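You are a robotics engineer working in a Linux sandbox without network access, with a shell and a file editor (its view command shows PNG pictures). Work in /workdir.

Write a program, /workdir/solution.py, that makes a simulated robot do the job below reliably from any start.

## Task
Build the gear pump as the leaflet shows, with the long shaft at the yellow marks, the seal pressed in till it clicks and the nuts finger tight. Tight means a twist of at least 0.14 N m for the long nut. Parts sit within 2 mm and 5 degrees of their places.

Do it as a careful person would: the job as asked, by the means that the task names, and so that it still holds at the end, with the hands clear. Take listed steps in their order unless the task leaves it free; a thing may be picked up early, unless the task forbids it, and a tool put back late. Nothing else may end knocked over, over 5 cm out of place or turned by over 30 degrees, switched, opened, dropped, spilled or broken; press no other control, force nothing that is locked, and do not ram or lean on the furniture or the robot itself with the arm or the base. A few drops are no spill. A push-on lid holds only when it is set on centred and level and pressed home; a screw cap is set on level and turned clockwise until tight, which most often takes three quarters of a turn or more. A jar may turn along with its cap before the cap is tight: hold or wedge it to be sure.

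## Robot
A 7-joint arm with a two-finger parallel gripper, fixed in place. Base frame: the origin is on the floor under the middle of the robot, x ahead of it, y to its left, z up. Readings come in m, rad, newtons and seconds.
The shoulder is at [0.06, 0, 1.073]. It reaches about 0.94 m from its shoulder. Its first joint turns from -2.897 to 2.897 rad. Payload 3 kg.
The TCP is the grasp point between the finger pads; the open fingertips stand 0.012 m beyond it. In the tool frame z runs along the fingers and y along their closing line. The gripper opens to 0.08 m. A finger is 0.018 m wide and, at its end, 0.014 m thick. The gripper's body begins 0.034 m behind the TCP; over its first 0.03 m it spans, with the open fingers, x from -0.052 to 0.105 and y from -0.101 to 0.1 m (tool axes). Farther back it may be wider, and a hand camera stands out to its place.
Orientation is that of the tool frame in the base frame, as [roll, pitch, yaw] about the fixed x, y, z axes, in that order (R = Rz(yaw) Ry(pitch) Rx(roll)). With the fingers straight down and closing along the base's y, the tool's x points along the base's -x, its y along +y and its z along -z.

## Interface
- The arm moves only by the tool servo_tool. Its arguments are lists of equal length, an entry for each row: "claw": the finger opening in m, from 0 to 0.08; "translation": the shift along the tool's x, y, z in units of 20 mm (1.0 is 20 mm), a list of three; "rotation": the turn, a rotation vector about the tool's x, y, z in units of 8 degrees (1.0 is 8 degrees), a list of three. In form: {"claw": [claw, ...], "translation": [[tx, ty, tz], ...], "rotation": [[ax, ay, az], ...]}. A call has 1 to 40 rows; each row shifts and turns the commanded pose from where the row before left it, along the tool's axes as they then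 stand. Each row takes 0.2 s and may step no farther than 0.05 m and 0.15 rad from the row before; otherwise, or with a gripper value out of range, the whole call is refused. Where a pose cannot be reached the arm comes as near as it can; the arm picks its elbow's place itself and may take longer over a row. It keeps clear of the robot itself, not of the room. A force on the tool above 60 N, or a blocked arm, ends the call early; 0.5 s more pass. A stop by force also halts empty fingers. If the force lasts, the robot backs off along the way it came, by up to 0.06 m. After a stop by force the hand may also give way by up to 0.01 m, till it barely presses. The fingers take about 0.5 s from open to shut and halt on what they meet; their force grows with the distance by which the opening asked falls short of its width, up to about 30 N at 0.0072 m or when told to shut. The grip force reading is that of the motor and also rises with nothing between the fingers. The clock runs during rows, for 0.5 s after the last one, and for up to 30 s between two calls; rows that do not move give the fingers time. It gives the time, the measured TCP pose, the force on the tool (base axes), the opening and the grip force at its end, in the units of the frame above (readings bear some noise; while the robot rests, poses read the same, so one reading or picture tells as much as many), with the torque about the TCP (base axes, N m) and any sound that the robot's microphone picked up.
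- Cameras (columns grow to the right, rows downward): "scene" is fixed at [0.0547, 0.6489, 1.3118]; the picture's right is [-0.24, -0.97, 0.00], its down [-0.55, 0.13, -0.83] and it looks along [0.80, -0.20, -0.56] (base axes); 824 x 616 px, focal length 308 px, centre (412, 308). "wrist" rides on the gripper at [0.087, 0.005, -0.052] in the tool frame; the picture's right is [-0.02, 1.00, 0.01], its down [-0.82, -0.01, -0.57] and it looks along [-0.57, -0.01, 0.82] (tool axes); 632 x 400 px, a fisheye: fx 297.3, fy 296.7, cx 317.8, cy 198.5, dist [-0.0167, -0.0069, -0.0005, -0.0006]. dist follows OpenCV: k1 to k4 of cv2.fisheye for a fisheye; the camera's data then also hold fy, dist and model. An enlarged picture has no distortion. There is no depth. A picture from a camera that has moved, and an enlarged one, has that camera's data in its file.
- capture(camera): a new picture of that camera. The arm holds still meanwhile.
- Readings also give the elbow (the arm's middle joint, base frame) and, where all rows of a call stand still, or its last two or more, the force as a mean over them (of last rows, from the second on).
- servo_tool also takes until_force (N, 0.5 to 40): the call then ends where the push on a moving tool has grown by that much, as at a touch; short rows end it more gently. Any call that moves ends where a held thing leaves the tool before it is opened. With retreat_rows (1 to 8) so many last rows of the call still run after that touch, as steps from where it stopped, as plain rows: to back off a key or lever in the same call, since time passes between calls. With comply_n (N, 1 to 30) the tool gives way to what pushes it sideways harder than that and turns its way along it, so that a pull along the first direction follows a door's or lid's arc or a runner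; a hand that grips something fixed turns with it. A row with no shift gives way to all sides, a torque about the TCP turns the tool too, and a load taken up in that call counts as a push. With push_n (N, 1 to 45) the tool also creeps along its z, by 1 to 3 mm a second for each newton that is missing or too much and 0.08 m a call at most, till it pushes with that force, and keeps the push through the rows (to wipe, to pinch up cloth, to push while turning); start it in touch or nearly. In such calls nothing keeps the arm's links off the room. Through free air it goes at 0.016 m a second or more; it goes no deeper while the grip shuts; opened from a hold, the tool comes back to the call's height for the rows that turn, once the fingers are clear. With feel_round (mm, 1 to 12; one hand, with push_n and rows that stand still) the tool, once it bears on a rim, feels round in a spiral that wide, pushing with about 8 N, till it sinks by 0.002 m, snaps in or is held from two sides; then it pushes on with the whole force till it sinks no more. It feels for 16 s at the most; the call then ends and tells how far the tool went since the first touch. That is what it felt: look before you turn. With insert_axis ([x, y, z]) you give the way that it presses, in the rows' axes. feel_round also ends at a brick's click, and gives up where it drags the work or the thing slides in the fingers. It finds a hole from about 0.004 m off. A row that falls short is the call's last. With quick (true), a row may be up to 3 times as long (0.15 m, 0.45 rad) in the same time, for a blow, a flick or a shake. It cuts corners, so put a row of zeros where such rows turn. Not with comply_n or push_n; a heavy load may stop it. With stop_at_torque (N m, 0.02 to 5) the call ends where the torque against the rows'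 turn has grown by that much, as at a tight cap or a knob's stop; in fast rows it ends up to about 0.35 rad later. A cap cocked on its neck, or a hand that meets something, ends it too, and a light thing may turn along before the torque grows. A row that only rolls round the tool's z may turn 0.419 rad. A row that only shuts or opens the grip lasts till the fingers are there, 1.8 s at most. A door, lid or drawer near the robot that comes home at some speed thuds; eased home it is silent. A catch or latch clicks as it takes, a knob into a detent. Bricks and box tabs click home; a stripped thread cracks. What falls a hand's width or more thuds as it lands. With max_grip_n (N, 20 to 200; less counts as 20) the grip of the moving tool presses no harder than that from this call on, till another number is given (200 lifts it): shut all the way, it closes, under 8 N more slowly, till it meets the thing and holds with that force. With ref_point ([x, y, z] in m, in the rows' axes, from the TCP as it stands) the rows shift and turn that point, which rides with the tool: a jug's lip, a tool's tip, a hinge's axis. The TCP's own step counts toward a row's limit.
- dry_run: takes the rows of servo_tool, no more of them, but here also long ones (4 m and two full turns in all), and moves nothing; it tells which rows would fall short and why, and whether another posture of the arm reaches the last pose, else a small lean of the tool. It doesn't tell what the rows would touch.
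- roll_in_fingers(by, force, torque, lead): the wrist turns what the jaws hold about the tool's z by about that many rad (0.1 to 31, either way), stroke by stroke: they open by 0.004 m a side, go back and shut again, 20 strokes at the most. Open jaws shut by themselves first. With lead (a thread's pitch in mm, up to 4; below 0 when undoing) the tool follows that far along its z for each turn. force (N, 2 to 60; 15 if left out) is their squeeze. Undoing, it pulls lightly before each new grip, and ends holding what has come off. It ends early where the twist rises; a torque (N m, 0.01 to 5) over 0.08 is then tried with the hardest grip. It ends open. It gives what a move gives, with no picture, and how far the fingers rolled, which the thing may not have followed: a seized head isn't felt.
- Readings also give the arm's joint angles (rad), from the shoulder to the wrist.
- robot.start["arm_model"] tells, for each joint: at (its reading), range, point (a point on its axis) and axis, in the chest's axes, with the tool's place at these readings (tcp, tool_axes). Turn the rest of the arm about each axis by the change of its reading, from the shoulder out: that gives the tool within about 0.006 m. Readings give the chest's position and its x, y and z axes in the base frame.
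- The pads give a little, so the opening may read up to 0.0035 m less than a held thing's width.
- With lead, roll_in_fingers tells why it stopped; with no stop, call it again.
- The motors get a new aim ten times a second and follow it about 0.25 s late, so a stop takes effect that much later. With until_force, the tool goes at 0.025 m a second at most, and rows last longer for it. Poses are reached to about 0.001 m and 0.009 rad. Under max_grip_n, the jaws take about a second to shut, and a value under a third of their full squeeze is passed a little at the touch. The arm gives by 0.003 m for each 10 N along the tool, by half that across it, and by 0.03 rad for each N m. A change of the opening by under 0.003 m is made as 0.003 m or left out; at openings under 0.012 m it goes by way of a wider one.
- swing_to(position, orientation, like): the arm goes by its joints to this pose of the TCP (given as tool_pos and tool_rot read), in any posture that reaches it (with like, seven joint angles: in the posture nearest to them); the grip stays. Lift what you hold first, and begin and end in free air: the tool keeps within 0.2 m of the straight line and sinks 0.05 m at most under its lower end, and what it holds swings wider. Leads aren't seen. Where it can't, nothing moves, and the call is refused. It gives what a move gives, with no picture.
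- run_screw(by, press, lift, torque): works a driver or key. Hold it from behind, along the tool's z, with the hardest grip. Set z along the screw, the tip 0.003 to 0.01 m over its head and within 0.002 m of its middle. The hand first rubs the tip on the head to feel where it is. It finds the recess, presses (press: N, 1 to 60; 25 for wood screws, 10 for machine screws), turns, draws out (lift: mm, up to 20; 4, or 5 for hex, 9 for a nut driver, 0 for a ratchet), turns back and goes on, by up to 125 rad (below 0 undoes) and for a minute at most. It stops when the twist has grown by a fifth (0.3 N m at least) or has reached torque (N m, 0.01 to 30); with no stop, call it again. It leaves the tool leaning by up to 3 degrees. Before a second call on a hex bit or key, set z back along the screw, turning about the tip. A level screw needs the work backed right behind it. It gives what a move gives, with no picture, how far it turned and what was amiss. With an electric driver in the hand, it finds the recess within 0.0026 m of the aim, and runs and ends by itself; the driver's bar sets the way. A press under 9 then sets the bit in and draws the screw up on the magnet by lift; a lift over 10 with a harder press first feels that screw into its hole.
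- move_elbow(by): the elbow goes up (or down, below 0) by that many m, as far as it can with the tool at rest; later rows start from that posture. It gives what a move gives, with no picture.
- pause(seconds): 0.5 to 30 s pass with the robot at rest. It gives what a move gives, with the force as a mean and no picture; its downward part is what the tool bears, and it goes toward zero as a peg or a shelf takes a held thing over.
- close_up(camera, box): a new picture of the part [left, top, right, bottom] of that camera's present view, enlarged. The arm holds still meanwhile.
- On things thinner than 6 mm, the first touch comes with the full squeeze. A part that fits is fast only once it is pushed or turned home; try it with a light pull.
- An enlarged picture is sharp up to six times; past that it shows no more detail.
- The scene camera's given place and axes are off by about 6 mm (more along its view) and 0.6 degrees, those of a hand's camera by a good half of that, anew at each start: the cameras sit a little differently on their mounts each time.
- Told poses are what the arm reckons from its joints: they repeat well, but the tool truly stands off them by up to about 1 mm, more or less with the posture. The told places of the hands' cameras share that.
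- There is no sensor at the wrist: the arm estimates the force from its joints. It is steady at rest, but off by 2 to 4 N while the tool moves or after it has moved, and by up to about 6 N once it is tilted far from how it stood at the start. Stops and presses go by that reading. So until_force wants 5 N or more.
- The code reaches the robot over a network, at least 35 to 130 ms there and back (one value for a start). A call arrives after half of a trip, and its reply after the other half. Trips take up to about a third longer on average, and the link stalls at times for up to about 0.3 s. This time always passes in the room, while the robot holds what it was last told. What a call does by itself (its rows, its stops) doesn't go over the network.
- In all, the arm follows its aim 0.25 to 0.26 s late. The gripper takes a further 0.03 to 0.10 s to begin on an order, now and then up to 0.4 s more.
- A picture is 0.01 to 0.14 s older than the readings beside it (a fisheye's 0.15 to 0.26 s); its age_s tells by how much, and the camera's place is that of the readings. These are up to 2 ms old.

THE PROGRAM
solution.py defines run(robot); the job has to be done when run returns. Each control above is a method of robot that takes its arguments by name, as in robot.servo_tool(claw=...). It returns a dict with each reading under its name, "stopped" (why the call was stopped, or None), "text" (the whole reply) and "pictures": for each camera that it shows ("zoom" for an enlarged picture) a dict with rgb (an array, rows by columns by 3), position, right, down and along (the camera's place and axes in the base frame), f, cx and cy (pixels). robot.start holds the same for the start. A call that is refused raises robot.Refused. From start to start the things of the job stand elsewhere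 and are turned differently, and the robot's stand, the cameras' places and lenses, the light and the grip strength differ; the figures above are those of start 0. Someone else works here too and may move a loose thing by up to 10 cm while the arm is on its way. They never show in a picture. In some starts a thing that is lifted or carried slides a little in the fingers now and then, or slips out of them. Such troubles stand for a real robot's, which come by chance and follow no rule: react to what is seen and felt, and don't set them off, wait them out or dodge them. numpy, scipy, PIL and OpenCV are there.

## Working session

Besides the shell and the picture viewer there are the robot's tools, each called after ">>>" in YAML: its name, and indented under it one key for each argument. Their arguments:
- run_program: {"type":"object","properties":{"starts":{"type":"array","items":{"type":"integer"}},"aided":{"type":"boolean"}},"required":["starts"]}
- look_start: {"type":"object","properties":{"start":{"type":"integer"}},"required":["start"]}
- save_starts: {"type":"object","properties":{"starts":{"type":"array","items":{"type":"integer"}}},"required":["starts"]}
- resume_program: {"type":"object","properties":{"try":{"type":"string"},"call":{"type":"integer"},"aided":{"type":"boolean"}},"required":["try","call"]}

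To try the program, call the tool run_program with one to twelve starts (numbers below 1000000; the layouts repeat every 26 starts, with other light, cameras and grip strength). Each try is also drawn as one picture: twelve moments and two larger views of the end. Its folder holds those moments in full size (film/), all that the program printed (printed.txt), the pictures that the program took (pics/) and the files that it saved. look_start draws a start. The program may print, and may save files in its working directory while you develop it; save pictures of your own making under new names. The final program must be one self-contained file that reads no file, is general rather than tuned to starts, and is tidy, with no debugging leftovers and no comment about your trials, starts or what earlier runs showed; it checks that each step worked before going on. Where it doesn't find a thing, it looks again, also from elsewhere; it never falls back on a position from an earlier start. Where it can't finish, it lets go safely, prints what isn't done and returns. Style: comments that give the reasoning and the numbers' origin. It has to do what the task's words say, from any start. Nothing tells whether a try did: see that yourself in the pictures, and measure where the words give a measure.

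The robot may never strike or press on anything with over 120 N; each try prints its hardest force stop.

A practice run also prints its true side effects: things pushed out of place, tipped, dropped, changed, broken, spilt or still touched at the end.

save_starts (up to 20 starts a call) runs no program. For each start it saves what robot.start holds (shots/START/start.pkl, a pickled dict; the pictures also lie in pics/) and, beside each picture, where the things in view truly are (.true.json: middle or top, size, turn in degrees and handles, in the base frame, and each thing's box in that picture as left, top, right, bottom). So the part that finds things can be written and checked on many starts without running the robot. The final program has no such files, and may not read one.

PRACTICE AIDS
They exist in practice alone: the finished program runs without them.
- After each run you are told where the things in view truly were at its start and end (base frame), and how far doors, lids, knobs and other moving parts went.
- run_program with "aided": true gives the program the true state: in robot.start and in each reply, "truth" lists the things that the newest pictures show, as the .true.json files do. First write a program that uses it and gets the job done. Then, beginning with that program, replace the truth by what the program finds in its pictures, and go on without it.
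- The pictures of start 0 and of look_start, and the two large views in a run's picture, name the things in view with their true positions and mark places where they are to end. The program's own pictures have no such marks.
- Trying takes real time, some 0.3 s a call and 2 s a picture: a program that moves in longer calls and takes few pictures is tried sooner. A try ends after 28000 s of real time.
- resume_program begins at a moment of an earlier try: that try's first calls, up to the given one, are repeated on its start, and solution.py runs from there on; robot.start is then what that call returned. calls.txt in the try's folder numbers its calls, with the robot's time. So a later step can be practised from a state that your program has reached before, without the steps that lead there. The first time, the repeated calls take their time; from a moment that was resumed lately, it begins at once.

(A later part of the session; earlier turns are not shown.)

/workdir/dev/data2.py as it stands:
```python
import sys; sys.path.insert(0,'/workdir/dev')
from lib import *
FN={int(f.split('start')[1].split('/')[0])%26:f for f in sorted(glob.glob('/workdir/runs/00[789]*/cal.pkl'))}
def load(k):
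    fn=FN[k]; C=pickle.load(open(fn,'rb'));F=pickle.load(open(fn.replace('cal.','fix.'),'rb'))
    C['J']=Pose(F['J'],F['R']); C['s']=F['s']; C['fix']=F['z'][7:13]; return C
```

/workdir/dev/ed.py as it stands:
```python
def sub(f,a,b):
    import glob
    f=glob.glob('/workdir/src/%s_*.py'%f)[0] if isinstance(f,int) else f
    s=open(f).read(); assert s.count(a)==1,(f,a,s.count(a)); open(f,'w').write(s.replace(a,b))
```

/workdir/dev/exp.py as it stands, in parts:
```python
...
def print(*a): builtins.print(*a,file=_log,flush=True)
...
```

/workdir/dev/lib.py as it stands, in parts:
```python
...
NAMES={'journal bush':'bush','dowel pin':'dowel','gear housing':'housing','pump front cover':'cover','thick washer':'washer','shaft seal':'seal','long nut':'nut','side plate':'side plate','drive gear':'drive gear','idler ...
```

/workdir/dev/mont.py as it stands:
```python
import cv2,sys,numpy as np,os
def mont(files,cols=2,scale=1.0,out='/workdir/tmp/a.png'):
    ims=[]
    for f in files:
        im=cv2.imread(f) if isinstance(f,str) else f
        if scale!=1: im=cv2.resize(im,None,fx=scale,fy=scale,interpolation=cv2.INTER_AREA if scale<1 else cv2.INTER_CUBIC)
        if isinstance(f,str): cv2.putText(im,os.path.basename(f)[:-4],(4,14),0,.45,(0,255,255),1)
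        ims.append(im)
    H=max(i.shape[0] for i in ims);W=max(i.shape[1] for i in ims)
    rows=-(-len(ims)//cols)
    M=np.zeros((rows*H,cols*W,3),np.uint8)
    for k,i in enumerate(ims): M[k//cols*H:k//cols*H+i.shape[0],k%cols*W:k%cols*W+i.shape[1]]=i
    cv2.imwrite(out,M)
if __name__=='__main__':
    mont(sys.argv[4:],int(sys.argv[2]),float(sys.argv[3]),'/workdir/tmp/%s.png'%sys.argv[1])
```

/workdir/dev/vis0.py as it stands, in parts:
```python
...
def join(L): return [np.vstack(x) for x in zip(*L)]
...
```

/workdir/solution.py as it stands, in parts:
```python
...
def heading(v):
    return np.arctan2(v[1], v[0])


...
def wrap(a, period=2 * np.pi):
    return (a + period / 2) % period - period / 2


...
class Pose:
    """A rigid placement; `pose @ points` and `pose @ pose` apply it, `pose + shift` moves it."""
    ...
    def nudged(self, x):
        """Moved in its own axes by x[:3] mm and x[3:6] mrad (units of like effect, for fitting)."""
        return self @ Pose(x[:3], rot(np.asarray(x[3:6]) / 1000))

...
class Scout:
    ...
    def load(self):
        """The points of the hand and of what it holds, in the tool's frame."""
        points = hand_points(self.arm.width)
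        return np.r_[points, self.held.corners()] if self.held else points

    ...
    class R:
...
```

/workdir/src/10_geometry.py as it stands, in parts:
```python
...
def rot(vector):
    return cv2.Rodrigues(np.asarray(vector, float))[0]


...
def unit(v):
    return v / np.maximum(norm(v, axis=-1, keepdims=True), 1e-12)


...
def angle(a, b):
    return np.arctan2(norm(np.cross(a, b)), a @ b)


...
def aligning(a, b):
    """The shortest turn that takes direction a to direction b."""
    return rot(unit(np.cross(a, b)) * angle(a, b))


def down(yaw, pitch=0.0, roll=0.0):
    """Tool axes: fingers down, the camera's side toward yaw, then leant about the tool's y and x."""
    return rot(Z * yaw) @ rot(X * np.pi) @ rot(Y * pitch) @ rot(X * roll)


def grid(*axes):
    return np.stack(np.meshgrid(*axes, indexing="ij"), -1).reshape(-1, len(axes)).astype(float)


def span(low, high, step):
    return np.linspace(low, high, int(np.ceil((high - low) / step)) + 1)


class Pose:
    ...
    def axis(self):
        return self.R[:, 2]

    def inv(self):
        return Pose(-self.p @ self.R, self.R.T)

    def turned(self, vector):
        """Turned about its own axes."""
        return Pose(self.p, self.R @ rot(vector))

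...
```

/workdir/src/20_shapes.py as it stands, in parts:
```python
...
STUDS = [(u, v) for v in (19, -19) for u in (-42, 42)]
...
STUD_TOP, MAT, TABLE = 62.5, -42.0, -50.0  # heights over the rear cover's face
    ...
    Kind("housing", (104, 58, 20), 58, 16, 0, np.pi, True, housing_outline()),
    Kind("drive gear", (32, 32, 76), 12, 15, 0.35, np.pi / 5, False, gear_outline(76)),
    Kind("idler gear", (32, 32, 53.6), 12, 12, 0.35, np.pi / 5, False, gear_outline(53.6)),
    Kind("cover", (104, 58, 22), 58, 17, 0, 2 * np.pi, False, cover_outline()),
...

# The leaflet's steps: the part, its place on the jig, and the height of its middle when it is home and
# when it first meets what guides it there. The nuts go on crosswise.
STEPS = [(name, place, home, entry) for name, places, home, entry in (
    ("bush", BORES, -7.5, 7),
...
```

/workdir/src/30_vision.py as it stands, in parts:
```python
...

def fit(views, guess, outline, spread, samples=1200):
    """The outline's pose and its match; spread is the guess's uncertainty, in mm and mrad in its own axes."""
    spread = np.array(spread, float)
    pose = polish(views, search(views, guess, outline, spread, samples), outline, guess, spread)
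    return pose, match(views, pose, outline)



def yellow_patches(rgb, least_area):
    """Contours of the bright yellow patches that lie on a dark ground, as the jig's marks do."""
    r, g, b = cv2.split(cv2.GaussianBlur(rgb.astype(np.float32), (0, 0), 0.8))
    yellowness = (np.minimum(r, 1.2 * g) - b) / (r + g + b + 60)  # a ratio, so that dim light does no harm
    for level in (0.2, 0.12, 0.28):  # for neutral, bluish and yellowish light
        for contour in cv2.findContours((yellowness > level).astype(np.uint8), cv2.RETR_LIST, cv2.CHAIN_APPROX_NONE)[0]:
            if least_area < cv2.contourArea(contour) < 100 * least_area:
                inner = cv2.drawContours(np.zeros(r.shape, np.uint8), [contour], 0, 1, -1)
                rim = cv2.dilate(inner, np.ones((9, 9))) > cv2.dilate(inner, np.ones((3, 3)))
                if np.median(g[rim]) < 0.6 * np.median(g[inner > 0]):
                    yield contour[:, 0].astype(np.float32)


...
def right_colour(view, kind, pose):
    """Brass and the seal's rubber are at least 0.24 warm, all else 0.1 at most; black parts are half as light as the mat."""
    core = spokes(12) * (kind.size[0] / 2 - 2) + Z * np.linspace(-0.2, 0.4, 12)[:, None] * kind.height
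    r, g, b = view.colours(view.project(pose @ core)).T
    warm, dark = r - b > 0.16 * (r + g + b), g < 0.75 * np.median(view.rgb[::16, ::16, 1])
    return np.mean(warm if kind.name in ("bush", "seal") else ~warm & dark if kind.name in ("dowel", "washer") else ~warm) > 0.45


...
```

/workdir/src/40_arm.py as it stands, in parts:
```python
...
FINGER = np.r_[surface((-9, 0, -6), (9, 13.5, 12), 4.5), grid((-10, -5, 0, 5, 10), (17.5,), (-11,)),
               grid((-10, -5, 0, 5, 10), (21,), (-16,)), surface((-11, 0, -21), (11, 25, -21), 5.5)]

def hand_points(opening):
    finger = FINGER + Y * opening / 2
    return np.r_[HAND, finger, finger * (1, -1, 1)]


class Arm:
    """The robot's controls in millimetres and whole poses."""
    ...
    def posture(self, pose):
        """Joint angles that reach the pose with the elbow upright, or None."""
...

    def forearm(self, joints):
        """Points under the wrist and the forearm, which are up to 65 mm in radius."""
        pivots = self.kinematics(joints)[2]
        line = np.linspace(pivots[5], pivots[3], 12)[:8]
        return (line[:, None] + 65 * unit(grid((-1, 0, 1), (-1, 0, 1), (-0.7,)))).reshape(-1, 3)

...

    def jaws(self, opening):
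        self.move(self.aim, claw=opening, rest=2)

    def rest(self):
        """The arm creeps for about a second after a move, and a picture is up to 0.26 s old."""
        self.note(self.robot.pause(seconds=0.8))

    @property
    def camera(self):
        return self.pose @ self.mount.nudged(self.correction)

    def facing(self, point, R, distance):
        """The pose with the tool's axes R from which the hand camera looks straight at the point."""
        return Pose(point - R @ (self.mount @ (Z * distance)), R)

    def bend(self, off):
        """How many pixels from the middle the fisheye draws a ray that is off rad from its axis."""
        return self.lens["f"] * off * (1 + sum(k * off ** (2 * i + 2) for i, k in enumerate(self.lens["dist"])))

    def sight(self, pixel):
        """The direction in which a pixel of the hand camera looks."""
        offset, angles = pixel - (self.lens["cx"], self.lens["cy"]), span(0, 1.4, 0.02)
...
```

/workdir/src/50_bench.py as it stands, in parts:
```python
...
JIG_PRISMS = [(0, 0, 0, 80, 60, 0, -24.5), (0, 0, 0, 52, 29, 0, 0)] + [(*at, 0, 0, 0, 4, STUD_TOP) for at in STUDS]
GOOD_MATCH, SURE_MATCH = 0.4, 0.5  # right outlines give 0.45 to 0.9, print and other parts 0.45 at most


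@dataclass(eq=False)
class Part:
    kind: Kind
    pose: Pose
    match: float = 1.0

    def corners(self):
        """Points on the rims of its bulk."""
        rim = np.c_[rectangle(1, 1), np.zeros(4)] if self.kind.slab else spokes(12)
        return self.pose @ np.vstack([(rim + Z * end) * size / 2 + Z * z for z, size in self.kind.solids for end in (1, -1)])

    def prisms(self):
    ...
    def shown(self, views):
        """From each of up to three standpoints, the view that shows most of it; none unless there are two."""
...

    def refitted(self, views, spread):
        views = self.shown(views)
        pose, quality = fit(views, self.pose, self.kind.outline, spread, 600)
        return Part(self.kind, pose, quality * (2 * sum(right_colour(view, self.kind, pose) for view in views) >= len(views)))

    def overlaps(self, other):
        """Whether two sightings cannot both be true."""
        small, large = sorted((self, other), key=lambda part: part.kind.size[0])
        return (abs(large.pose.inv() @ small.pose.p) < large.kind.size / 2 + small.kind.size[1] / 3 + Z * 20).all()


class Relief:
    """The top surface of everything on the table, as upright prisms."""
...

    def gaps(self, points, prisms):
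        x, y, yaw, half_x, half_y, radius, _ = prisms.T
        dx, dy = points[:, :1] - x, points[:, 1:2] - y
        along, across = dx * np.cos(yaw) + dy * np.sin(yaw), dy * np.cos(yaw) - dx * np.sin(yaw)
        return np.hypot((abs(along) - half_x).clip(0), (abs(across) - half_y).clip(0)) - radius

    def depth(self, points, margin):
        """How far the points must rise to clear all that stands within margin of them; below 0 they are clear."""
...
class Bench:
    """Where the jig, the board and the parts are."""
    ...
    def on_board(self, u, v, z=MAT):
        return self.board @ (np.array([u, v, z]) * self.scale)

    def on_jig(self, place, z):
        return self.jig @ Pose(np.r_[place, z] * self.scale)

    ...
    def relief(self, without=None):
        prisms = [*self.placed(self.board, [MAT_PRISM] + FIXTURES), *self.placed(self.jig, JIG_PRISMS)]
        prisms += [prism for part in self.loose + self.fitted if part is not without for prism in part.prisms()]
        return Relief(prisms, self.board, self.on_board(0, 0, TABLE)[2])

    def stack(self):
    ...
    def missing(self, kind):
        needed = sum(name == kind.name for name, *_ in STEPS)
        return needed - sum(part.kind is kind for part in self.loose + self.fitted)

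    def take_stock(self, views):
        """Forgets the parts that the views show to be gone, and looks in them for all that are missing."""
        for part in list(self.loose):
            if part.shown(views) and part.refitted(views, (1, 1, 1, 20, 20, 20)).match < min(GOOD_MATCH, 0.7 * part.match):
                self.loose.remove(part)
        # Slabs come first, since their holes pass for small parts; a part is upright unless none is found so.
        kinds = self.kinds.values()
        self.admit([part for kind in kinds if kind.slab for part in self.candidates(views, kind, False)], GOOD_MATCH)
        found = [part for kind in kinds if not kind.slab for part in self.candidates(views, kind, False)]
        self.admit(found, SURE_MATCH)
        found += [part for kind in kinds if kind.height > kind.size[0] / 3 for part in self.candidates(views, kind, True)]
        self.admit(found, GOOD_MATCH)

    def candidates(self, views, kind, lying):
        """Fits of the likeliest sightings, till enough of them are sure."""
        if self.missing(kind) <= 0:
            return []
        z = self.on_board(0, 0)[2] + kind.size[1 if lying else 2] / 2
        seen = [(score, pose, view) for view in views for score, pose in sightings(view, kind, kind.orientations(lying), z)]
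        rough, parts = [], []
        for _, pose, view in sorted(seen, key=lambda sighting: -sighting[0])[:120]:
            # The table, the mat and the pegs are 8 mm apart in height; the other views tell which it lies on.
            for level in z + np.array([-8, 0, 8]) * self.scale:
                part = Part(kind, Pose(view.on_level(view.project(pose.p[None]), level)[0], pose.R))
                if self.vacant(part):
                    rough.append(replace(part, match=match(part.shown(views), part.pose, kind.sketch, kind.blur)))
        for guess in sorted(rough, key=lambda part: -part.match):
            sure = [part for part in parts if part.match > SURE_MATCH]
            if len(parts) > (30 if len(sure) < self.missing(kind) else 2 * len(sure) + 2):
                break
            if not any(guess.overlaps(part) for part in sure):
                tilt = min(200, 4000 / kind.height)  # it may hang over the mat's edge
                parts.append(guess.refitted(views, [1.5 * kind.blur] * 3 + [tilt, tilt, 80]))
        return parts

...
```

```bash
cd /workdir && sed 's/  */ /g; s/\. / /g; s/\.\]/]/g' runs/016_start0/log.txt | tail -42 | cut -c1-200; echo; sed 's/  */ /g; s/\. / /g; s/\.\]/]/g' runs/018_start0/log.txt | head -24 | cut -c1-200; echo;  sed 's/  */ /g; s/\. / /g; s/\.\]/]/g' runs/019_start0/log.txt | head -30 | cut -c1-200
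```

```text
open t 334.6 J [ 0.58 0.02 19.44] err [ 0.22 0.01 0.28 -1.57 4.09 -1.88] F [-0.64 -0.77 1.1 ] M [ 0 -0.12 0.04] w 67.8 0.1 
see side plate placed [ 0.35 0.17 -0.51 0.85 1.52 1 ] inJ [0.35 0.17 1.49 0.85 1.52 1 ] 0.47
see housing [ 0.68 -0.08 -0.02 -0.3 -2.08 4.96] inJ [-324.5 -121.68 -31.72 -0.96 -0.63 413.77] 0.71
 exact [-0.68 0.59 -0.12 0.4 4 5.76]
at t 348.9 J [-324.88 -122.48 -25.6 ] err [-0.21 -0.17 -0.17 -0.8 0.01 1.28] F [-0.57 -0.69 -0.2 ] M [ 0.05 -0.17 -0.11] w 75.8 0.1 
shut t 350.4 J [-324.81 -122.55 -25.7 ] err [-0.16 -0.08 -0.07 0.39 0.01 1.28] F [-0.61 -0.27 -0.1 ] M [ 0.03 -0.25 -0.07] w 57.8 29.9 
see housing shut [-0.12 -0.64 -0.1 0.32 -0.05 -0.82] inJ [-324.36 -122.31 -31.82 -0.64 -0.61 412.95] 0.69
hand [0.14 0.14 5.71] [ 4.98 -1.73 -999.99] [999.94 -9.39 5 ]
up t 353.8 J [-324.74 -122.79 4 ] err [-0.25 0.19 0.23 -0.8 0.01 1.28] F [-0.37 -0.61 -1.5 ] M [ 0.1 -0.13 -0.06] w 57.8 30.4 
see housing held [ 0.47 0.09 -0.13 0.98 -3.61 0.86] inJ [-324.15 -122.59 -1.83 -0.89 -1.16 413.3 ] 0.67
hand [0.18 0.16 5.68] [ 4.95 -1.97 -999.99] [999.94 -9.98 4.97]
hover t 359.7 J [-0.45 -0.13 85.74] err [-0.25 0.3 0.44 2.26 -1.16 -2.04] F [-0.42 -1.6 -1.1 ] M [ 0.04 -0.06 0.01] w 57.8 29.5 
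see housing hover [ 0.14 0.1 -0.2 0.68 -4.27 -0.76] inJ [-0.11 -0.16 79.86 2.94 -3.13 1.29] 0.65
hand [0.16 0.16 5.7 ] [ 4.94 -1.7 -999.99] [999.94 -9.55 4.95]
 p [-0.1 0.1 58.7] [3 1 2] [-1 -2 -1] 
 p [-0.1 -0.2 54.4] [3 1 2] [-1 -2 -1] 
 p [-0.1 -0.3 50.1] [3 1 2] [-0 -2 -1] 
 p [-0 -0.1 46.5] [3 1 2] [-1 -2 -0] 
 p [-0.1 0.1 42.3] [3 1 2] [-0 -2 -0] 
 p [-0 0.5 38.4] [3 1 2] [-1 -2 -0] 
 p [-0.1 0.2 34.5] [3 1 2] [-1 -2 -0] 
 p [-0.1 0.3 30.3] [1 1 2] [-1 -1 -1] 
 p [-0.1 -0.1 26.4] [3 1 2] [-1 -1 -1] 
 p [ 0.2 -0.1 22.6] [3 1 2] [-1 -1 -1] 
 p [ 0.1 0.1 18.1] [3 1 2] [-1 -1 -0] 
 p [ 0.1 -0.2 14.4] [3 1 2] [-1 -1 0] 
 p [ 0.1 -0.1 10.3] [3 1 2] [-1 -0 1] 
 p [ 0 -0.1 6.7] [3 1 2] [-1 -0 0] 
 p [-0.1 -0.1 2.1] [3 1 2] [-1 -1 1] 
 p [0.4 0.2 0.9] [1 3 2] [-0 -1 4] 
 p [ 0.4 -0.2 0.8] [-1 3 2] [-1 -0 5] 
 p [ 0.1 -0.3 0.8] [-1 3 -0] [ 0 -0 7] 
 p [ 0.4 -0.4 0.7] [-1 1 2] [0 3 7] 
 p [ 0.3 -0.4 0.7] [-1 -1 2] [-0 -0 12] 
 p [ 0.1 -0.3 0.6] [-1 -1 2] [-0 -0 11] 
 p [ 0.1 -0.3 0.6] [-2 -3 -0] [ 1 1 14] 
 p [-0 -0.6 0.4] [-2 -3 -0] [ 1 1 12] 
 p [-0.1 -0.3 0.3] [-4 -3 -0] [ 1 1 13] 
 p [ 0 -0.5 0.2] [-5 -3 -0] [-0 -1 2] 
left 0.3447214192849515
open t 390.2 J [-0.3 -0.42 19.04] err [-0.04 0.49 -0 -4.68 2.86 0.39] F [-0.24 -1.23 1.4 ] M [ 0.13 -0.07 0.03] w 67.8 0.0 
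see housing placed [ 0.03 -0.27 -0.33 -1.3 0.07 -1.18] inJ [ 0.03 -0.27 13.67 -1.3 0.07 -1.18] 0.49

[0.94 1.37 0 0.69 0.52 0.94 1.51]
see side plate [ 0.41 0.27 0.23 0.64 -0.86 -7.13] inJ [-314.65 11.46 -31.67 -0.72 0.36 0.25] 0.73
at t 480.3 J [-284.98 11.65 -20.53] err [ 0.35 0.18 0.03 -3.37 -2.02 2.75] F [-0.86 -1.36 1.1 ] M [ 0.07 -0.21 -0.01] w 70.3 0.0 
shut t 481.9 J [-284.91 11.72 -20.63] err [ 0.25 0.25 0.09 -1.37 -0.03 2.97] F [-0.77 -1.56 1.1 ] M [ 0.07 -0.19 0.01] w 57.5 29.8 
see side plate held [-0.15 1.06 -0.17 -1.28 -0.57 11.91] inJ [-314.54 12.66 -2.2 -1.92 -2.21 12.16] 0.68
hand [22.08 -0.18 22.94] [ 433.34 101.67 -895.48] [-900.73 15.59 -434.11]

[0.94 1.37 0 0.69 0.52 0.94 1.51]
see side plate [ 0.52 0.11 0.24 0.74 -1.14 -7.18] inJ [-314.54 11.31 -31.66 -0.62 0.08 0.2 ] 0.74
at t 480.3 J [-285.21 11.06 -20.53] err [ 0.66 -0.25 0.15 0.45 3.63 -0.26] F [-1.04 -0.95 1.4 ] M [ 0.02 -0.21 0.08] w 70.3 0.0 
shut t 481.9 J [-285.14 11.13 -20.63] err [ 0.56 -0.18 0.22 2.45 4.63 -0.15] F [-0.63 -1.55 1.8 ] M [ 0.03 -0.12 0.11] w 57.3 30.1 
see side plate held [-0.25 0.69 -0.1 -0.15 -0.09 7.52] inJ [-314.27 12.44 -1.92 -0.68 -2.01 7.73] 0.67
hand [21.85 0.02 22.97] [ 436.69 98.78 -894.17] [-898.87 7.49 -438.15]
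see side plate hover [ 0.23 -0.34 0.05 -1.24 0.55 0.22] inJ [-172.21 2.76 -15.46 -3.81 -0.19 0.62] 0.69
hand [21.83 0.04 22.98] [ 436.93 99.12 -894.02] [-898.75 7.5 -438.41]
 p [0.3 0.6 0.9] [-0 -1 1] [-1 -1 4] 
 p [ 0.4 -0.7 0.7] [-1 -1 -0] [ 0 -1 6] 
 p [-0.2 -0.6 0.7] [-2 -1 2] [ 0 -2 5] 
 p [-0.1 -0.7 0.7] [-2 -1 2] [-1 -2 5] 
 p [ 0.1 -0.7 0.7] [-2 -1 2] [-1 -2 5] 
left 0.7063605091996124
open t 503.7 J [-142.61 1.65 -20.99] err [ 0.18 -0.01 0.31 1.83 -1.01 0.84] F [-0.19 -1.01 1.9 ] M [ 0.04 -0.12 0.04] w 76.4 0.1 
see side plate staged [-0.3 0.21 -0.31 -0.58 0.45 0.36] inJ [-172.3 3.2 -31.81 -0.58 0.45 0.36] 0.71
see side plate [ 0.11 0.01 -0.28 0 -0.97 -0.06] inJ [-172.19 3.22 -32.08 -0.58 -0.52 0.3 ] 0.72
shut t 518.1 J [-172.48 3.5 -23.66] err [-0.3 -0.27 -0.43 -0.59 -4 0.32] F [-1.15 -0.61 0.9 ] M [ 0.17 -0.17 0.01] w 57.8 30.2 
see side plate held [ 0.32 0.53 0.17 0.26 0.54 -0.11] inJ [-171.72 3.3 -2.61 -0.33 0.02 0.19] 0.6
hand [0.1 0.14 8.04] [ -1.01 0.11 -1000 ] [1000 -0.75 -1.01]
see side plate hover [-0.02 0.19 -0.23 1.5 -3.17 -0.48] inJ [ 0.27 0.24 73.27 -0.16 0.03 0.32] 0.59
hand [0.1 0.15 8.05] [ -0.96 0.39 -1000 ] [1000 -0.77 -0.96]
 p [ 0.1 0.1 35 ] [-1 5 1] [-2 -3 3] 
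 p [-0.1 0.4 6.5] [-4 -2 2] [-0 -5 3] 
left -0.20770760301331848
open t 540.8 J [ 0.1 0.07 36.34] err [0.23 0.03 0.21 2.62 1.74 0.18] F [-0.77 -1.56 1.4 ] M [ 0.04 -0.08 -0.02] w 67.6 0.0 
see side plate placed [-0.05 -0.43 -0.48 -0.27 0.13 -0.68] inJ [-0.05 -0.43 25.52 -0.27 0.13 -0.68] 0.39
see cover [ 0.55 0.08 -0.2 0.93 -3.21 -4.31] inJ [ -83.84 -166.52 -31.13 -0.84 -2.21 -188.92] 0.65
shut t 552.6 J [ -84.2 -167.04 -24.83] err [-0.26 0.59 -0.3 -0.41 -0 1.35] F [-1.63 -1.5 2.7 ] M [ 0.01 -0.35 -0.01] w 58.0 30.4 
see cover held [ 0.07 -0.32 -0.01 -0 3.33 0.89] inJ [ -83.37 -166.62 -1.13 -0.71 -0.88 -188.03] 0.6
```

```bash
cd /workdir && for r in 022 023; do awk '/^def run\(/{f=1} f' runs/${r}_start0/solution.py | tail -22;  sed 's/  */ /g; s/\. / /g; s/\.\]/]/g' runs/${r}_start0/log.txt | tail -14 | cut -c1-330; done; dev/py -c "
from lib import *
for f in sorted(glob.glob('runs/025*/J.npy')): J=Pose().nudged(np.load(f)); print((J.axis*1000)[:2], round(wrap(heading(J.R[:,1])-heading(J.p-(60,0,0))),2),end=';')
"
```

```text
def run(robot):
    e=Exp(robot); a=e.a; J=e.J; az=lambda P:heading(P.p-a.shoulder)
    z=68.8
    for i in range(6):
        r=a.note(robot.roll_in_fingers(by=6.28 if i<2 else 12.56,force=15,torque=.2,lead=1.25)); a.aim=a.pose; a.claw=a.width
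        e.say('roll'); print(a.joints,(J.inv()@a.pose).R[:,0],(J.inv()@a.pose).R[:,2]*1000)
        a.rest(); z=J.inv()@a.pose.p; Q=e.see('nut',J@Pose((-42,19,z[2]-7)),(.3,.3,2,10,10,400),'on')
        print([t for t in a.robot.capture(camera='wrist')['truth'] if t['name']=='long nut'][:1])
see nut on [ -0.31 -0.87 -2.22 1.17 -1.12 -12.41] inJ [-42.31 18.13 64.15 1.17 -1.12 -12.41] 0.66
[{'name': 'long nut', 'centre': [0.662, 0.519, 0.856], 'size': [0.015, 0.013, 0.014], 'yaw': -111.0, 'tilt': 0, 'foot_top_z': [0.849, 0.863]}]
roll t 959.4 J [-42.35 17.46 70.67] err [0 0 0 0 0 0] F [-1.61 -1 2 ] M [-0.02 -0.15 0.04] w 21.6 0.0 fingers rolled: 12.566 | strokes: 5
[ 0.76 1.12 -0.1 0.83 0.1 1.2 1.57] [-1 0.01 -0 ] [ 0.72 -7.98 -999.97]
see nut on [-0.41 -1.46 -2.1 2.29 1.34 -7.34] inJ [-42.41 17.54 61.57 2.29 1.34 -7.34] 0.64
[{'name': 'long nut', 'centre': [0.661, 0.519, 0.853], 'size': [0.015, 0.013, 0.014], 'yaw': -111.0, 'tilt': 0, 'foot_top_z': [0.846, 0.86]}]
roll t 991.4 J [-42.86 17.63 69.97] err [0 0 0 0 0 0] F [-1.72 -1.3 1.2 ] M [ 0.14 -0.32 -0.03] w 21.6 0.1 fingers rolled: 3.386 | strokes: 4 | stopped: the twist at the wrist rose to the torque asked for
[ 0.59 1.13 0.24 0.84 -0.24 1.2 -0.88] [ 0.83 -0.56 0 ] [ 2.44 -3.1 -999.99]
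see nut on [ -0.64 -1.31 -2.37 3.15 -1.24 459.36] inJ [-42.64 17.69 60.6 3.15 -1.24 459.36] 0.68
[{'name': 'long nut', 'centre': [0.661, 0.519, 0.853], 'size': [0.015, 0.013, 0.014], 'yaw': 36.0, 'tilt': 0, 'foot_top_z': [0.846, 0.86]}]
roll t 1003.7 J [-42.94 17.69 69.87] err [0 0 0 0 0 0] F [-1.55 -2.35 -0.09] M [ 0.06 -0.24 -0.03] w 21.8 0.0 fingers rolled: 0.017 | strokes: 2 | stopped: the twist at the wrist rose to the torque asked for
[ 0.6 1.13 0.24 0.84 -0.23 1.2 -0.83] [ 0.8 -0.6 0 ] [ 0.74 -2.09 -1000 ]
see nut on [ -0.25 -0.21 -3.12 -1.72 -3.89 147.13] inJ [-42.25 18.79 59.74 -1.72 -3.89 147.13] 0.21
[{'name': 'long nut', 'centre': [0.661, 0.519, 0.853], 'size': [0.015, 0.013, 0.014], 'yaw': 36.0, 'tilt': 0, 'foot_top_z': [0.846, 0.86]}]
        n=int(np.ceil(abs(y2-y1)/rate))
        a.note(robot.servo_tool(claw=[a.claw/1000]*n,translation=[[0,0,(z1-z2)/n/20]]*n,rotation=[[0,0,(y1-y2)/n/np.radians(8)]]*n,**kw))
        a.aim=a.pose if a.reply['stopped'] else at(y2,z2)
        return a.reply['stopped']
    a.move(at(y0,z-1.5),step=2,rest=2); e.say('start')
    y=y0; S=4*np.pi/3
    first=np.pi/3*2
    go(y,y-first,z-1.5,z-1.5-.4,stop_at_torque=.12); e.say('first'); print(a.joints); y-=first; z-=.3
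    for i in range(12):
        a.jaws(22); go(y,y+S,z,z); a.move(at(y+S,z),rest=3); e.say('back')
        if i%3==0: Q=e.see('nut',J@Pose((-42,19,z-7),rot(Z*(y-y0))),(.3,.3,2,10,10,100),'on')
        a.jaws(0); e.say('shut')
        dz=S/2/np.pi*1.25
        s=go(y+S,y,z,z-dz,stop_at_torque=.12); z-=dz; e.say('turned'); print(a.joints)
        if s: break
    for i in range(14):
        a.move(a.aim.turned(Z*.03),rest=2); print('tw %.3f'%wrap(heading(a.pose.R[:,0])-y0),a.moment@J.R,a.force@J.R,a.width,extra(a.reply))
        if abs(a.moment[2])>.45: break
    a.jaws(22); e.say('open'); Q=e.see('nut',Pose(J@(-42,19,60.6),rot(Z*heading(a.pose.R[:,0]))),(.3,.3,2,10,10,200),'on')
    y=heading(Q.R[:,0]); y=heading(a.pose.R[:,0])+wrap(y-heading(a.pose.R[:,0]),np.pi/3); a.move(at(y,68),rest=2); a.jaws(0)
    for i in range(12):
        a.move(a.aim.turned(Z*-.02),rest=2); print('un %.3f'%wrap(heading(a.pose.R[:,0])-y0),a.moment@J.R,a.force@J.R,a.width,extra(a.reply))
open t 878.8 J [-41.74 19.3 70.06] err [-0 0 0.1 -0.78 -0.3 2 ] F [-2.21 -1.42 1.5 ] M [ 0.08 -0.2 -0.04] w 22.7 0.1 
see nut on [ 0.34 -0.24 4.87 -0.19 -2.45 -5.94] inJ [-41.58 19.04 65.46 -0.23 -0.78 686.11] 0.6
un 0.700 [ 0.07 -0.21 0 ] [-2.3 -1.21 1.9 ] 12.6 
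un 0.725 [ 0.1 -0.22 0.02] [-2.24 -1.77 1.81] 12.6 
un 0.742 [ 0.09 -0.32 0.06] [-1.98 -1.61 1.8 ] 12.6 
un 0.760 [ 0.07 -0.31 0.04] [-1.84 -1.59 1.7 ] 12.6 
un 0.783 [ 0.09 -0.32 0.06] [-1.96 -1.75 2.1 ] 12.6 
un 0.800 [ 0.09 -0.4 0.07] [-2.24 -1.77 2.11] 12.6 
un 0.824 [ 0.12 -0.45 0.07] [-2.53 -1.8 2.01] 12.6 
un 0.842 [ 0.08 -0.37 0.07] [-2.37 -1.93 1.71] 12.6 
un 0.864 [ 0.07 -0.33 0.01] [-2.17 -1.84 1.31] 12.6 
un 0.882 [ 0.07 -0.37 0.03] [-2.25 -1.77 1.11] 12.6 
un 0.906 [ 0.15 -0.27 0.04] [-2.17 -1.84 1.41] 12.6 
un 0.924 [ 0.14 -0.25 0.06] [-1.8 -2.02 1.6 ] 12.6 
[-1 -1.41] 0.04;[0.5 -1.42] 0.09;[-0.09 -0.93] 0.16;[-0.03 1.87] 0.07;[-1.64 0.88] 0.28;[1.26 0.64] 0.08;[-0.51 -0.68] 0.22;[0.13 0.4 ] 0.09;[2.59 0.56] 0.12;[-1.19 -0.93] 0.24;[1.46 0.71] 0.3;[-0.59 0.17] 0.05;
```

```bash
cd /workdir && cat > tmp/e.py <<'E'
from ed import sub
s=open('/workdir/src/50_bench.py').read()
i=s.index('    def take_stock'); j=s.index('    def candidates'); s=s[:i]+s[j:]
i=s.index('    def refitted'); j=s.index('    def overlaps')
s=s[:i]+'''    def refitted(self, views, shift, spin=60, tilt=0):
        """The part as the views show it, within about shift mm, and spin and tilt mrad, of its pose."""
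        kind, shift = self.kind, np.broadcast_to(shift, 3)
        pose, quality = fit(views, self.pose, kind.outline, np.r_[shift, 1, 1, spin if kind.period else 1])
        if tilt:
            # A small ring's tilt is hard to see, so a new tilt is believed only if it fits clearly better.
            other = fit(views, self.pose, kind.outline, np.r_[shift, tilt, tilt, spin if kind.period else 1])
            if other[1] > quality + (0.04 if kind.size.max() < 30 else 0):
                pose, quality = other
        return Part(kind, pose, quality * (2 * sum(right_colour(view, kind, pose) for view in views) >= len(views)))

    def ends(self):
        """Its pose with each end that may be taken for the top; a round part's y axis is made level."""
        for pose in (self.pose, self.pose.turned(X * np.pi))[:1 + self.kind.two_way]:
            if pose.axis[2] > -0.4:
                yield pose if self.kind.slab or self.kind.name == "nut" else pose.turned(Z * heading(pose.R[2]))

'''+s[j:]
s=s.replace("guess.refitted(views, [1.5 * kind.blur] * 3 + [tilt, tilt, 80])","guess.refitted(guess.shown(views), 1.5 * kind.blur, 80, kind.wobble)")
s=s.replace("                tilt = min(200, 4000 / kind.height)  # it may hang over the mat's edge\n","")
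s=s.replace("GOOD_MATCH, SURE_MATCH = 0.4, 0.5  # right outlines give 0.45 to 0.9, print and other parts 0.45 at most",
"GOOD_MATCH = 0.33  # bare ground gives less than this, a part that is half hidden more\nSURE_MATCH = 0.55  # print and parts of another kind give less than this")
s=s.replace('''        return Relief(prisms, self.board, self.on_board(0, 0, TABLE)[2])
''','''        relief = Relief(prisms, self.board, self.on_board(0, 0, TABLE)[2])
        if without:
            relief.level_with(without.corners()[:, 2].min())
        return relief
''')
s=s.replace('''    def gaps(self''','''    def level_with(self, foot):
        """A part that was seen from close by tells the height of its support better than the distant jig does."""
        self.prisms[abs(self.prisms[:, 6] - foot) < 3, 6] = foot
        self.table = foot if abs(self.table - foot) < 3 else self.table

    def gaps(self''')
open('/workdir/src/50_bench.py','w').write(s)
sub(20,'''    @property
    def sketch''','''    @property
    def wobble(self):
        """About how far, in mrad, it may tilt over the mat's edge without toppling."""
        return min(200, 4000 / self.height)

    @property
    def sketch''')
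sub(20,'''# The leaflet's steps: the part, its place on the jig, and the height of its middle when it is home and
# when it first meets what guides it there. The nuts go on crosswise.
STEPS = [(name''','''
@dataclass
class Step:
    name: str
    place: tuple
    home: float  # the height of the part's middle when it is home
    entry: float  # and when it first meets what guides it there


# The leaflet's steps; the nuts go on crosswise.
STEPS = [Step(name''')
sub(50,"sum(name == kind.name for name, *_ in STEPS)","sum(step.name == kind.name for step in STEPS)")
sub(40,'''def hand_points(opening):
    finger = FINGER + Y * opening / 2
''','''def hand_points(*openings):
    finger = np.vstack([FINGER + Y * opening / 2 for opening in openings])
''')
sub(30,"def fit(views, guess, outline, spread, samples=1200)","def fit(views, guess, outline, spread, samples=1000)")
sub(30,"\n\n\n\ndef yellow","\n\n\ndef yellow")
E
dev/py tmp/e.py
cat > src/60_plan.py <<'E'


# ------------------------------------------------------------------ planning


@dataclass
class Grasp:
    tool: Pose
    opening: float
    berth: Pose = None  # where the part is to be set down for a second grip; None if this grip will do


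class Planner:
    """Chooses poses for the hand. It always comes from above, so a pose that clears the relief can be reached."""

    def __init__(self, arm, bench):
        self.arm, self.bench = arm, bench

    def shortfall(self, relief, tool, openings, margin):
        """How much higher than the pose the hand has to stay; it is placed to about 0.7 mm."""
        return max(0.0, relief.depth(tool @ hand_points(*openings), margin) + 0.7)

    def reachable(self, relief, tool):
        joints = self.arm.posture(tool)
        return (joints is not None and relief.depth(self.arm.forearm(joints), 10) < -5
                and self.arm.posture(tool + Z * 130) is not None)

    def effort(self, tool):
        """Small for an upright hand that need not turn far from how it stands."""
        return angle(tool.axis, -Z) + 0.1 * angle(tool.R[:, 1], self.arm.aim.R[:, 1])

    def spins(self, kind):
        """The turns about its axis with which a part may go onto the jig."""
        if not kind.period:
            return span(0, 2 * np.pi, np.pi / 12)[1:]
        first = 0
        if kind.name == "idler gear":  # a gap has to face the drive gear's tooth, and the two turn against each other
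            drive = next(part for part in self.bench.fitted if part.kind.name == "drive gear")
            first = kind.period / 2 - heading((self.bench.jig.inv() @ drive.pose).R[:, 0])
        return first + np.arange(0, 2 * np.pi - 0.01, kind.period)

    def seating(self, held, step):
        """The pose in which a held part goes home, and from how high it must slide there by itself; or None."""
        kind, relief, options = held.kind, self.bench.relief(), []
        if angle(held.pose.axis, -Z) > kind.lean + 0.07 or norm(np.cross(held.pose.p - Z * 5, held.pose.axis)) > 8:
            return None
        for spin in self.spins(kind):
            seat = self.bench.on_jig(step.place, step.home).turned(Z * spin)
            tool = seat @ held.pose.inv()
            drop = self.shortfall(relief, tool, (kind.grip, kind.grip + RELEASE), 1.5)
            if drop < kind.drop:
                options.append((0.2 * drop + self.effort(tool), seat, drop, tool))
        options.sort(key=lambda option: option[0])
        return next(((seat, drop) for _, seat, drop, tool in options if self.reachable(relief, tool)), None)

    def holds(self, part, fitting):
        """Poses of the hand on the part, each with the part's pose; for fitting, only those that are square enough."""
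        kind = part.kind
        leans = [lean for lean in np.arange(-14, 15) * 0.15 if not fitting or abs(lean) <= kind.lean]
        spins = np.arange(0, 2 * np.pi - 0.01, np.pi if kind.slab else np.pi / 3 if kind.name == "nut" else np.pi / 12)
        # A slab beyond the reach of an upright hand is taken by its near end.
        shifts, rolls = ((0, -30, 30), (0, -0.1, 0.1)) if kind.slab and not fitting else ((0,), (0,))
        for pose in part.ends():
            corners = np.pi / 6 * (kind.name == "nut" and pose.axis[2] < 0.7)  # a lying nut has no upright flats
            for spin, lean, shift, roll in itertools.product(spins + corners, leans, shifts, rolls):
                R = rot(X * roll) @ down(spin, lean)
                tool = pose @ Pose((shift, 0, (kind.height - kind.bite) / 2) - R[:, 2] * (12 - kind.bite / 2), R)
                if tool.axis[2] < -0.6 and abs(tool.R[2, 1]) < (0.4 if kind.period else 0.15):
                    yield tool, pose

    def grips(self, part, fitting):
        """The holds that are clear of all else, the roomiest first, each with the part as it would be held."""
        kind, relief = part.kind, self.bench.relief(without=part)
        holds = sorted(self.holds(part, fitting), key=lambda hold: self.effort(hold[0]) + 2 * abs(hold[0].R[:, 1] @ hold[1].axis))
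        line, full = np.linspace(-0.5, 0.5, 100)[:, None] * Z * kind.height, min(kind.bite, kind.height)
        for room, margin, least in ((16, 5, 0.7 * full), (12, 2, 0.7 * full), (7, 1, min(2.5, 0.6 * full))):
            for tool, pose in holds:
                tool = tool + Z * self.shortfall(relief, tool, (kind.grip, kind.grip + room), margin)
                held = Part(kind, tool.inv() @ pose)
                x, _, z = (held.pose @ (line + X * (held.pose.inv() @ (Z * 8))[0] * kind.slab)).T
                covered = np.mean((abs(x) < 9) & (abs(z - 3) < 9)) * kind.height  # by the pads, which are 18 mm square
                if covered >= least and self.reachable(relief, tool):
                    yield Grasp(tool, kind.grip + room), held

    def direct_grasp(self, part, step):
        return next((grasp for grasp, held in self.grips(part, True) if self.seating(held, step)), None)

    def grasp(self, part, step):
        direct = self.direct_grasp(part, step)
        if direct:
            return direct
        for grasp, held in itertools.islice(self.grips(part, False), 60):
            grasp.berth = self.berth(held, step, part)
            if grasp.berth:
                return grasp
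        return None

    def berth(self, held, step, origin=None):
        """A pose on a free patch of the mat where the held part can be stood and then gripped squarely."""
        bench, kind, relief = self.bench, held.kind, self.bench.relief(without=origin)
        spots = [bench.on_board(u, v) for u, v in grid(span(-300, 300, 30), span(-210, -100, 20))]
        others = relief.prisms[1:]
        spots.sort(key=lambda spot: max(0, norm(spot - self.arm.shoulder) - 730) - relief.gaps(spot[None], others).min())
        # A squat part rights itself from a slant of 0.3 rad, which spares the hand that much of its pitch.
        slants = (0, 0.3, -0.3) if kind.height < kind.size[0] and not kind.slab else (0,)
        for slant, spot in itertools.product(slants, spots[:12:3]):
            tools = []
            for yaw in span(0, 2 * np.pi, np.pi / 6)[1:]:
                tool = Pose(R=rot(Z * yaw) @ held.pose.R.T).turned(Y * slant)
                foot = np.r_[(tool @ held.pose.p)[:2], (tool @ held.corners())[:, 2].min()]
                tools.append(tool + (spot - foot))
            for tool in sorted(tools, key=self.effort):
                pose = tool @ held.pose
                if (relief.depth(tool @ held.corners(), 12) < 1.5 and self.shortfall(relief, tool, (kind.grip + RELEASE,), 4) < 1
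                        and self.reachable(relief, tool)):
                    standing = Pose(spot + Z * kind.height / 2, aligning(pose.axis, Z) @ pose.R)
                    if self.direct_grasp(Part(kind, standing), step):
                        return pose
        return None

    def tamping(self, kind, step):
        """The pose and the opening with which the fingertips rest on a part that is home, or None."""
        bench, relief = self.bench, self.bench.relief()
        # They straddle what stands out of it: the shaft, the stud or the dowels.
        opening = (53 if kind.slab else {"seal": 12, "washer": 8}.get(kind.name, 0)) * bench.scale
        opening += 2 * (0 < opening < 20)
        top = bench.on_jig(step.place, step.home) + Z * kind.height / 2
        tools = [top @ Pose(down(yaw, pitch) @ (9 * -np.sign(pitch) * -1, 0, -12), down(yaw, pitch))
                 for yaw in span(0, 2 * np.pi, np.pi if kind.slab else np.pi / 6)[1:] for pitch in (0, -0.3)]
        return next(((tool, opening) for tool in sorted(tools, key=self.effort)
                     if self.shortfall(relief, tool, (opening,), 0.5) < 2 and self.reachable(relief, tool)), None)
E
cat > tmp/e.py <<'E'
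from ed import sub
sub(60,"(9 * -np.sign(pitch) * -1, 0, -12)","(9 * np.sign(pitch), 0, -12)")
sub(60,'''

@dataclass
class Grasp''','''
RELEASE = 7  # how much wider than a part the fingers open to let it go, in mm


@dataclass
class Grasp''')
sub(20,'''    period: float''','''    drop: float  # how far above its home it may be let go: it must be well on its guide by then
    period: float''')
for a,b in (('18, 6.5, 0.35,','9.5'),('8, 15, 0.5,','8'),('58, 6, 0,','14'),('58, 16, 0,','6'),('12, 15, 0.35,','3'),('12, 12, 0.35,','6'),('58, 17, 0,','3'),('21.5, 6, 0.35,','7'),('18, 5, 0.2,','5'),('13, 12, 0,','5')):
    sub(20,a,a+' '+b+',')
E
dev/py tmp/e.py
cat > dev/plan_test.py <<'E'
from data2 import *
def bench_of(k):
    C=load(k); J=C['J']; J=Pose(J.p,rot(Z*heading(J.R[:,0]))); b=Bench(J,C['s']); a=Arm(None,C['start'])
    for t in C['T']:
        if t['name'] in NAMES:
            kd=b.kinds[NAMES[t['name']]]; R=rot(Z*np.radians(t['yaw']))
            if t['tilt']>20: R=rot(J.R[:,0]*np.radians(t['tilt']))@J.R
            b.loose.append(Part(kd,Pose(np.array(t['centre'])*1000,R)))
    return a,b
if __name__=='__main__':
  for k in map(int,sys.argv[1:]):
    a,b=bench_of(k); P=Planner(a,b); out=[]; t0=time.time()
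    for st in STEPS:
        kd=b.kinds[st.name]; L=sorted([p for p in b.loose if p.kind is kd],key=lambda p:norm(p.pose.p-a.shoulder))
        if L:
            p=L[0]; g=P.grasp(p,st)
            if not g: out.append('NONE:%s%s'%(st.name,(b.jig.inv()@p.pose.p).round()))
            else:
                s=st.name[:2]+'%.0f'%(angle(g.tool.axis,-Z)*100)+('' if g.opening-kd.grip>15 else 'o%.0f'%(g.opening-kd.grip))
                if g.berth: s+='B%s'%(b.jig.inv()@g.berth.p)[:2].round()
                else: s+='d%.0f'%P.seating(Part(kd,g.tool.inv()@next(p.ends())),st)[1]
                out.append(s)
            b.loose.remove(p)
        if st.name!='nut' and not P.tamping(kd,st): out.append('notamp')
        b.fitted.append(Part(kd,b.on_jig(st.place,st.home)))
    print(k,'%.0fs'%(time.time()-t0),' '.join(out),flush=True)
E
dev/py dev/plan_test.py 0 1 2 3 4 5 6 7 8 9 10 11 12 > tmp/o1 & dev/py dev/plan_test.py 13 14 15 17 18 19 20 21 22 23 24 25 > tmp/o2; wait; cat tmp/o1 tmp/o2
```

```text
Still running in the background as job /tmp/bash_jobs.1000/7b1b7a839c5c (pid 5681).
```

```bash
cd /workdir && pkill -f plan_test; sleep 1; cat tmp/o1 tmp/o2 | cut -c1-400 | head
```

```text
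(no output)
```

```bash
cd /workdir && cat tmp/o1 tmp/o2 | cut -c1-400 | head -30; sed -i 's/| sed /| sed -u /' dev/py; export OPENBLAS_NUM_THREADS=1; sed -i 's/PYTHONPATH=/OPENBLAS_NUM_THREADS=1 PYTHONPATH=/' dev/py; timeout 200 dev/py -m cProfile -s cumtime dev/plan_test.py 0 | head -24 | cut -c1-300
```

```text
(no output)
```

```bash
cd /workdir && pkill -f plan_test; cat > tmp/t.py <<'E'
from plan_test import *
a,b=bench_of(0); P=Planner(a,b)
for st in STEPS:
    kd=b.kinds[st.name]; L=[p for p in b.loose if p.kind is kd]
    if not L: break
    p=L[0]; t=time.time(); g=next(P.grips(p,True),None); t1=time.time()-t
    if g:
        g,h=g; r=P.bench.relief()
        print(st.name,'%.2f'%t1,h.pose.p,h.pose.axis,[round(P.shortfall(r,b.on_jig(st.place,st.home).turned(Z*s)@h.pose.inv(),(kd.grip,kd.grip+7),1.5),1) for s in P.spins(kd)][:12],P.seating(h,st) is not None,P.tamping(kd,st) is not None)
    else: print(st.name,'none',t1)
    b.loose.remove(p); b.fitted.append(Part(kd,b.on_jig(st.place,st.home)))
E
timeout 100 dev/py tmp/t.py
```

```text
bush 0.01 [0 0 12.25] [0 0 -1] [(25.4), (47.4), (47.4), (47.4), (47.4), (25.4), (15.4), (25.4), (47.4), (47.4), (47.4), (47.4)] False True
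bush 0.01 [0 0 12.25] [0 0 -1] [(25.4), (47.4), (47.4), (47.4), (47.4), (25.4), (47.4), (47.4), (47.4), (47.4), (25.4), (15.4)] False True
dowel 0.07 [2.46 -0 20.8 ] [-0.15 0 -0.99] [(1.4), (2.3), (2.3), (0.5), 0.0, (0.5), (2.3), (2.3), (1.4), 0.0, 0.0, 0.0] True True
dowel 0.41 [7.17 0 19.35] [-0.43 0 -0.9 ] [(10.7), (18.5), (10.7), (10.7), 0.0, 0.0, (10.7), (10.7), (10.7), (5.5), (0.3), 0.0] True True
side plate none 0.024901390075683594
housing 0.00 [0 0 6.01] [0 0 -1] [(0.1), (0.1)] True True
drive gear 0.04 [4.55 0 34.63] [-0.15 0 -0.99] [0.0, 0.0, 0.0, 0.0, 0.0, 0.0, 0.0, 0.0, 0.0, 0.0] True True
idler gear 0.07 [3.1 0 26.55] [-0.15 0 -0.99] [(36.6), (35.3), (7.6), (5.4), (13.2), (34.6), (36.6), (6.0), (7.4), (6.7)] True True
side plate none 0.02041482925415039
cover 0.00 [0 0 6.01] [0 0 -1] [0.0] True True
seal 0.01 [0 0 11] [0 0 -1] [(4.5), (4.5), (17.2), (4.5), (17.2), (4.5), (4.5), (4.5), (4.5), (4.5), (4.5), (4.5)] True True
washer 0.01 [0 0 10.7] [0 0 -1] [(13.8), (2.5), (0.3), (0.3), (0.3), (0.3), (0.3), (0.3), (0.3), (2.5), (2.5), (2.5)] True True
washer 0.01 [0 0 10.7] [0 0 -1] [(0.3), (0.3), (0.3), (0.3), (0.3), (0.3), (0.3), (0.3), (0.3), (0.3), (0.3), (0.3)] False True
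washer 0.01 [0 0 10.7] [0 0 -1] [(0.3), (2.5), (13.8), (2.5), (2.5), (2.5), (0.3), (0.3), (0.3), (0.3), (0.3), (0.3)] True True
washer 0.01 [0 0 10.7] [0 0 -1] [(0.3), (0.3), (0.3), (0.3), (0.3), (0.3), (0.3), (0.3), (0.3), (0.3), (0.3), (0.3)] True True
nut 0.00 [0 -0 7.01] [0 0 -1] [0.0, 0.0, 0.0, 0.0, 0.0, 0.0] False True
```

```bash
cd /workdir && cat > tmp/t.py <<'E'
from plan_test import *
a,b=bench_of(0); P=Planner(a,b); r=b.relief()
print(b.jig.p-a.shoulder, norm((b.jig.p-a.shoulder)[:2]))
for pl in STUDS:
    T=[b.on_jig(pl,62)@Pose(R=down(y)) for y in np.arange(12)*np.pi/6]
    print(pl,[None if a.posture(t) is None else round(a.posture(t)[3],2) for t in T],[int(a.posture(t+Z*130) is not None) for t in T])
for p in b.loose:
    if p.kind.name=='side plate':
        r=b.relief(p)
        for t,_ in P.holds(p,True): print(b.jig.inv()@p.pose,P.shortfall(r,t,(58,65),1),a.posture(t),a.posture(t+Z*130))
for rad in (700,740,760,780,800,820):
    print(rad,[''.join('.' if a.posture(Pose(a.shoulder+(rad,0,z),down(y))) is None else 'x' for y in np.arange(12)*np.pi/6) for z in (-320,-270,-220,-170,-120,-70)])
E
timeout 100 dev/py tmp/t.py
```

```text
[614.96 474.33 -281.88] 776.6330866652552
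(-42, 19) [(0.84), (0.84), (0.84), (0.84), None, None, (0.84), (0.84), (0.84), (0.84), (0.84), (0.84)] [1, 1, 1, 1, 0, 0, 1, 1, 1, 1, 1, 1]
(42, 19) [(0.78), (0.78), (0.79), (0.79), None, None, (0.78), (0.78), (0.78), (0.78), (0.78), (0.78)] [0, 0, 0, 0, 0, 0, 0, 0, 0, 0, 0, 0]
(-42, -19) [(1.22), (1.22), (1.22), (1.22), None, None, (1.22), (1.22), (1.22), (1.22), (1.22), (1.22)] [1, 1, 1, 1, 0, 0, 1, 1, 1, 1, 1, 1]
(42, -19) [(1.19), (1.2), (1.2), (1.2), None, None, (1.19), (1.19), (1.19), (1.19), (1.19), (1.19)] [1, 1, 1, 1, 0, 0, 1, 1, 1, 1, 1, 1]
[-175.47 12.84 -31.12 0 0 -0.03] 0.0 None [0.88 1.14 0 0.71 0 1.3 -1.39]
[-175.47 12.84 -31.12 0 0 -0.03] 0.0 None [0.88 1.14 0 0.71 0 1.3 1.75]
[-315.41 14.09 -31.12 0 0 -0.03] 0.0 None None
[-315.41 14.09 -31.12 0 0 -0.03] 0.0 None None
700 ['x..xxxxxxxxx', 'x..xxxxxxxxx', 'x..xxxxxxxxx', 'x..xxxxxxxxx', 'x..xxxxxxxxx', 'x..xxxxxxxxx']
740 ['x..xxxxxxxxx', 'x..xxxxxxxxx', 'x..xxxxxxxxx', 'x..xxxxxxxxx', 'x..xxxxxxxxx', 'x..xxxxxxxxx']
760 ['x..xxxxxxxxx', 'x..xxxxxxxxx', 'x..xxxxxxxxx', 'x..xxxxxxxxx', 'x..xxxxxxxxx', 'x..xxxxxxxxx']
780 ['x..xxxxxxxxx', 'x..xxxxxxxxx', 'x..xxxxxxxxx', 'x..xxxxxxxxx', 'x..xxxxxxxxx', 'x..xxxxxxxxx']
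800 ['............', 'x..xxxxxxxxx', 'x..xxxxxxxxx', 'x..xxxxxxxxx', 'x..x.....xxx', '............']
820 ['............', '............', '............', '............', '............', '............']
```

```bash
cd /workdir && cat > tmp/e.py <<'E'
from ed import sub
sub(60,"tool + Z * 130","tool + Z * 35")
sub(60,'''        shifts, rolls = ((0, -30, 30), (0, -0.1, 0.1)) if kind.slab and not fitting else ((0,), (0,))
''','''        shifts = (0, -30, 30) if kind.slab and not fitting else (0,)
        rolls = np.array([0, -1, 1]) * (0.04 if fitting else 0.1) if kind.slab else (0,)
''')
sub(40,'''    def forearm(self''','''    def stretched(self, pose):
        """The pose, leant outward as little as brings it within reach, and its joint angles or None."""
        outward = unit(np.cross(pose.p - self.shoulder, Z))
        for lean in (0, 0.04, 0.1, 0.2):
            leant = Pose(pose.p, rot(outward * lean) @ pose.R)
            joints = self.posture(leant)
            if joints is not None:
                return leant, joints
        return pose, None

    def forearm(self''')
E
dev/py tmp/e.py; cat > tmp/t.py <<'E'
from data2 import *
for f in sorted(glob.glob('runs/025*/J.npy')):
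    k=int(f.split('start')[1][:3])%26
    if k!=16: print(k,(Pose().nudged(np.load(f)).p-load(k)['J'].p).round(),end=';')
E
dev/py tmp/t.py; echo;  timeout 200 dev/py dev/plan_test.py 0 1 2 3 > tmp/o1 & timeout 200 dev/py dev/plan_test.py 24 20 10 12 > tmp/o2; wait; pkill -f plan_test; cat tmp/o1 tmp/o2
```

```text
0 [1 -0 1];3 [1 1 3];4 [1 0 1];10 [0 -0 0];12 [0 -0 1];13 [-1 0 1];14 [-1 2 -1];19 [-1 1 -0];20 [1 0 1];22 [-0 -1 -2];24 [0 0 1];
24 2s bu15d9 bu15d9 do0d0 do0d0 si4d6 ho0d0 dr0d0 id0d6 si4d4 co0d0 se0d4 wa0d0 wa0d0 wa0d0 wa0d0 nu37B[223 -196]
20 2s bu15d9 bu38d9 do0d0 do30d0 si4d9 ho0d0 dr0d0 id0d6 si4d4 co0d0 se0d4 wa0d0 wa0d0 wa0d0 wa0d0 nu0d0
10 3s bu15d9 NONE:bush[-53 83 -42] do15d0 do30d0 si4d9 ho0o7d0 dr0d0 id0d6 si4d4 co0d0 se30d7 wa0d0 wa0d0 wa0d0 wa0d0 nu0d0
12 1s bu15d9 bu15o12d9 do0d0 do15d0 si0d3 ho0d0 dr0d0 id0d6 si4d4 co0d0 se0d4 wa0d0 wa0d0 wa0d0 wa0d0 nu0d0 nu0d0
```

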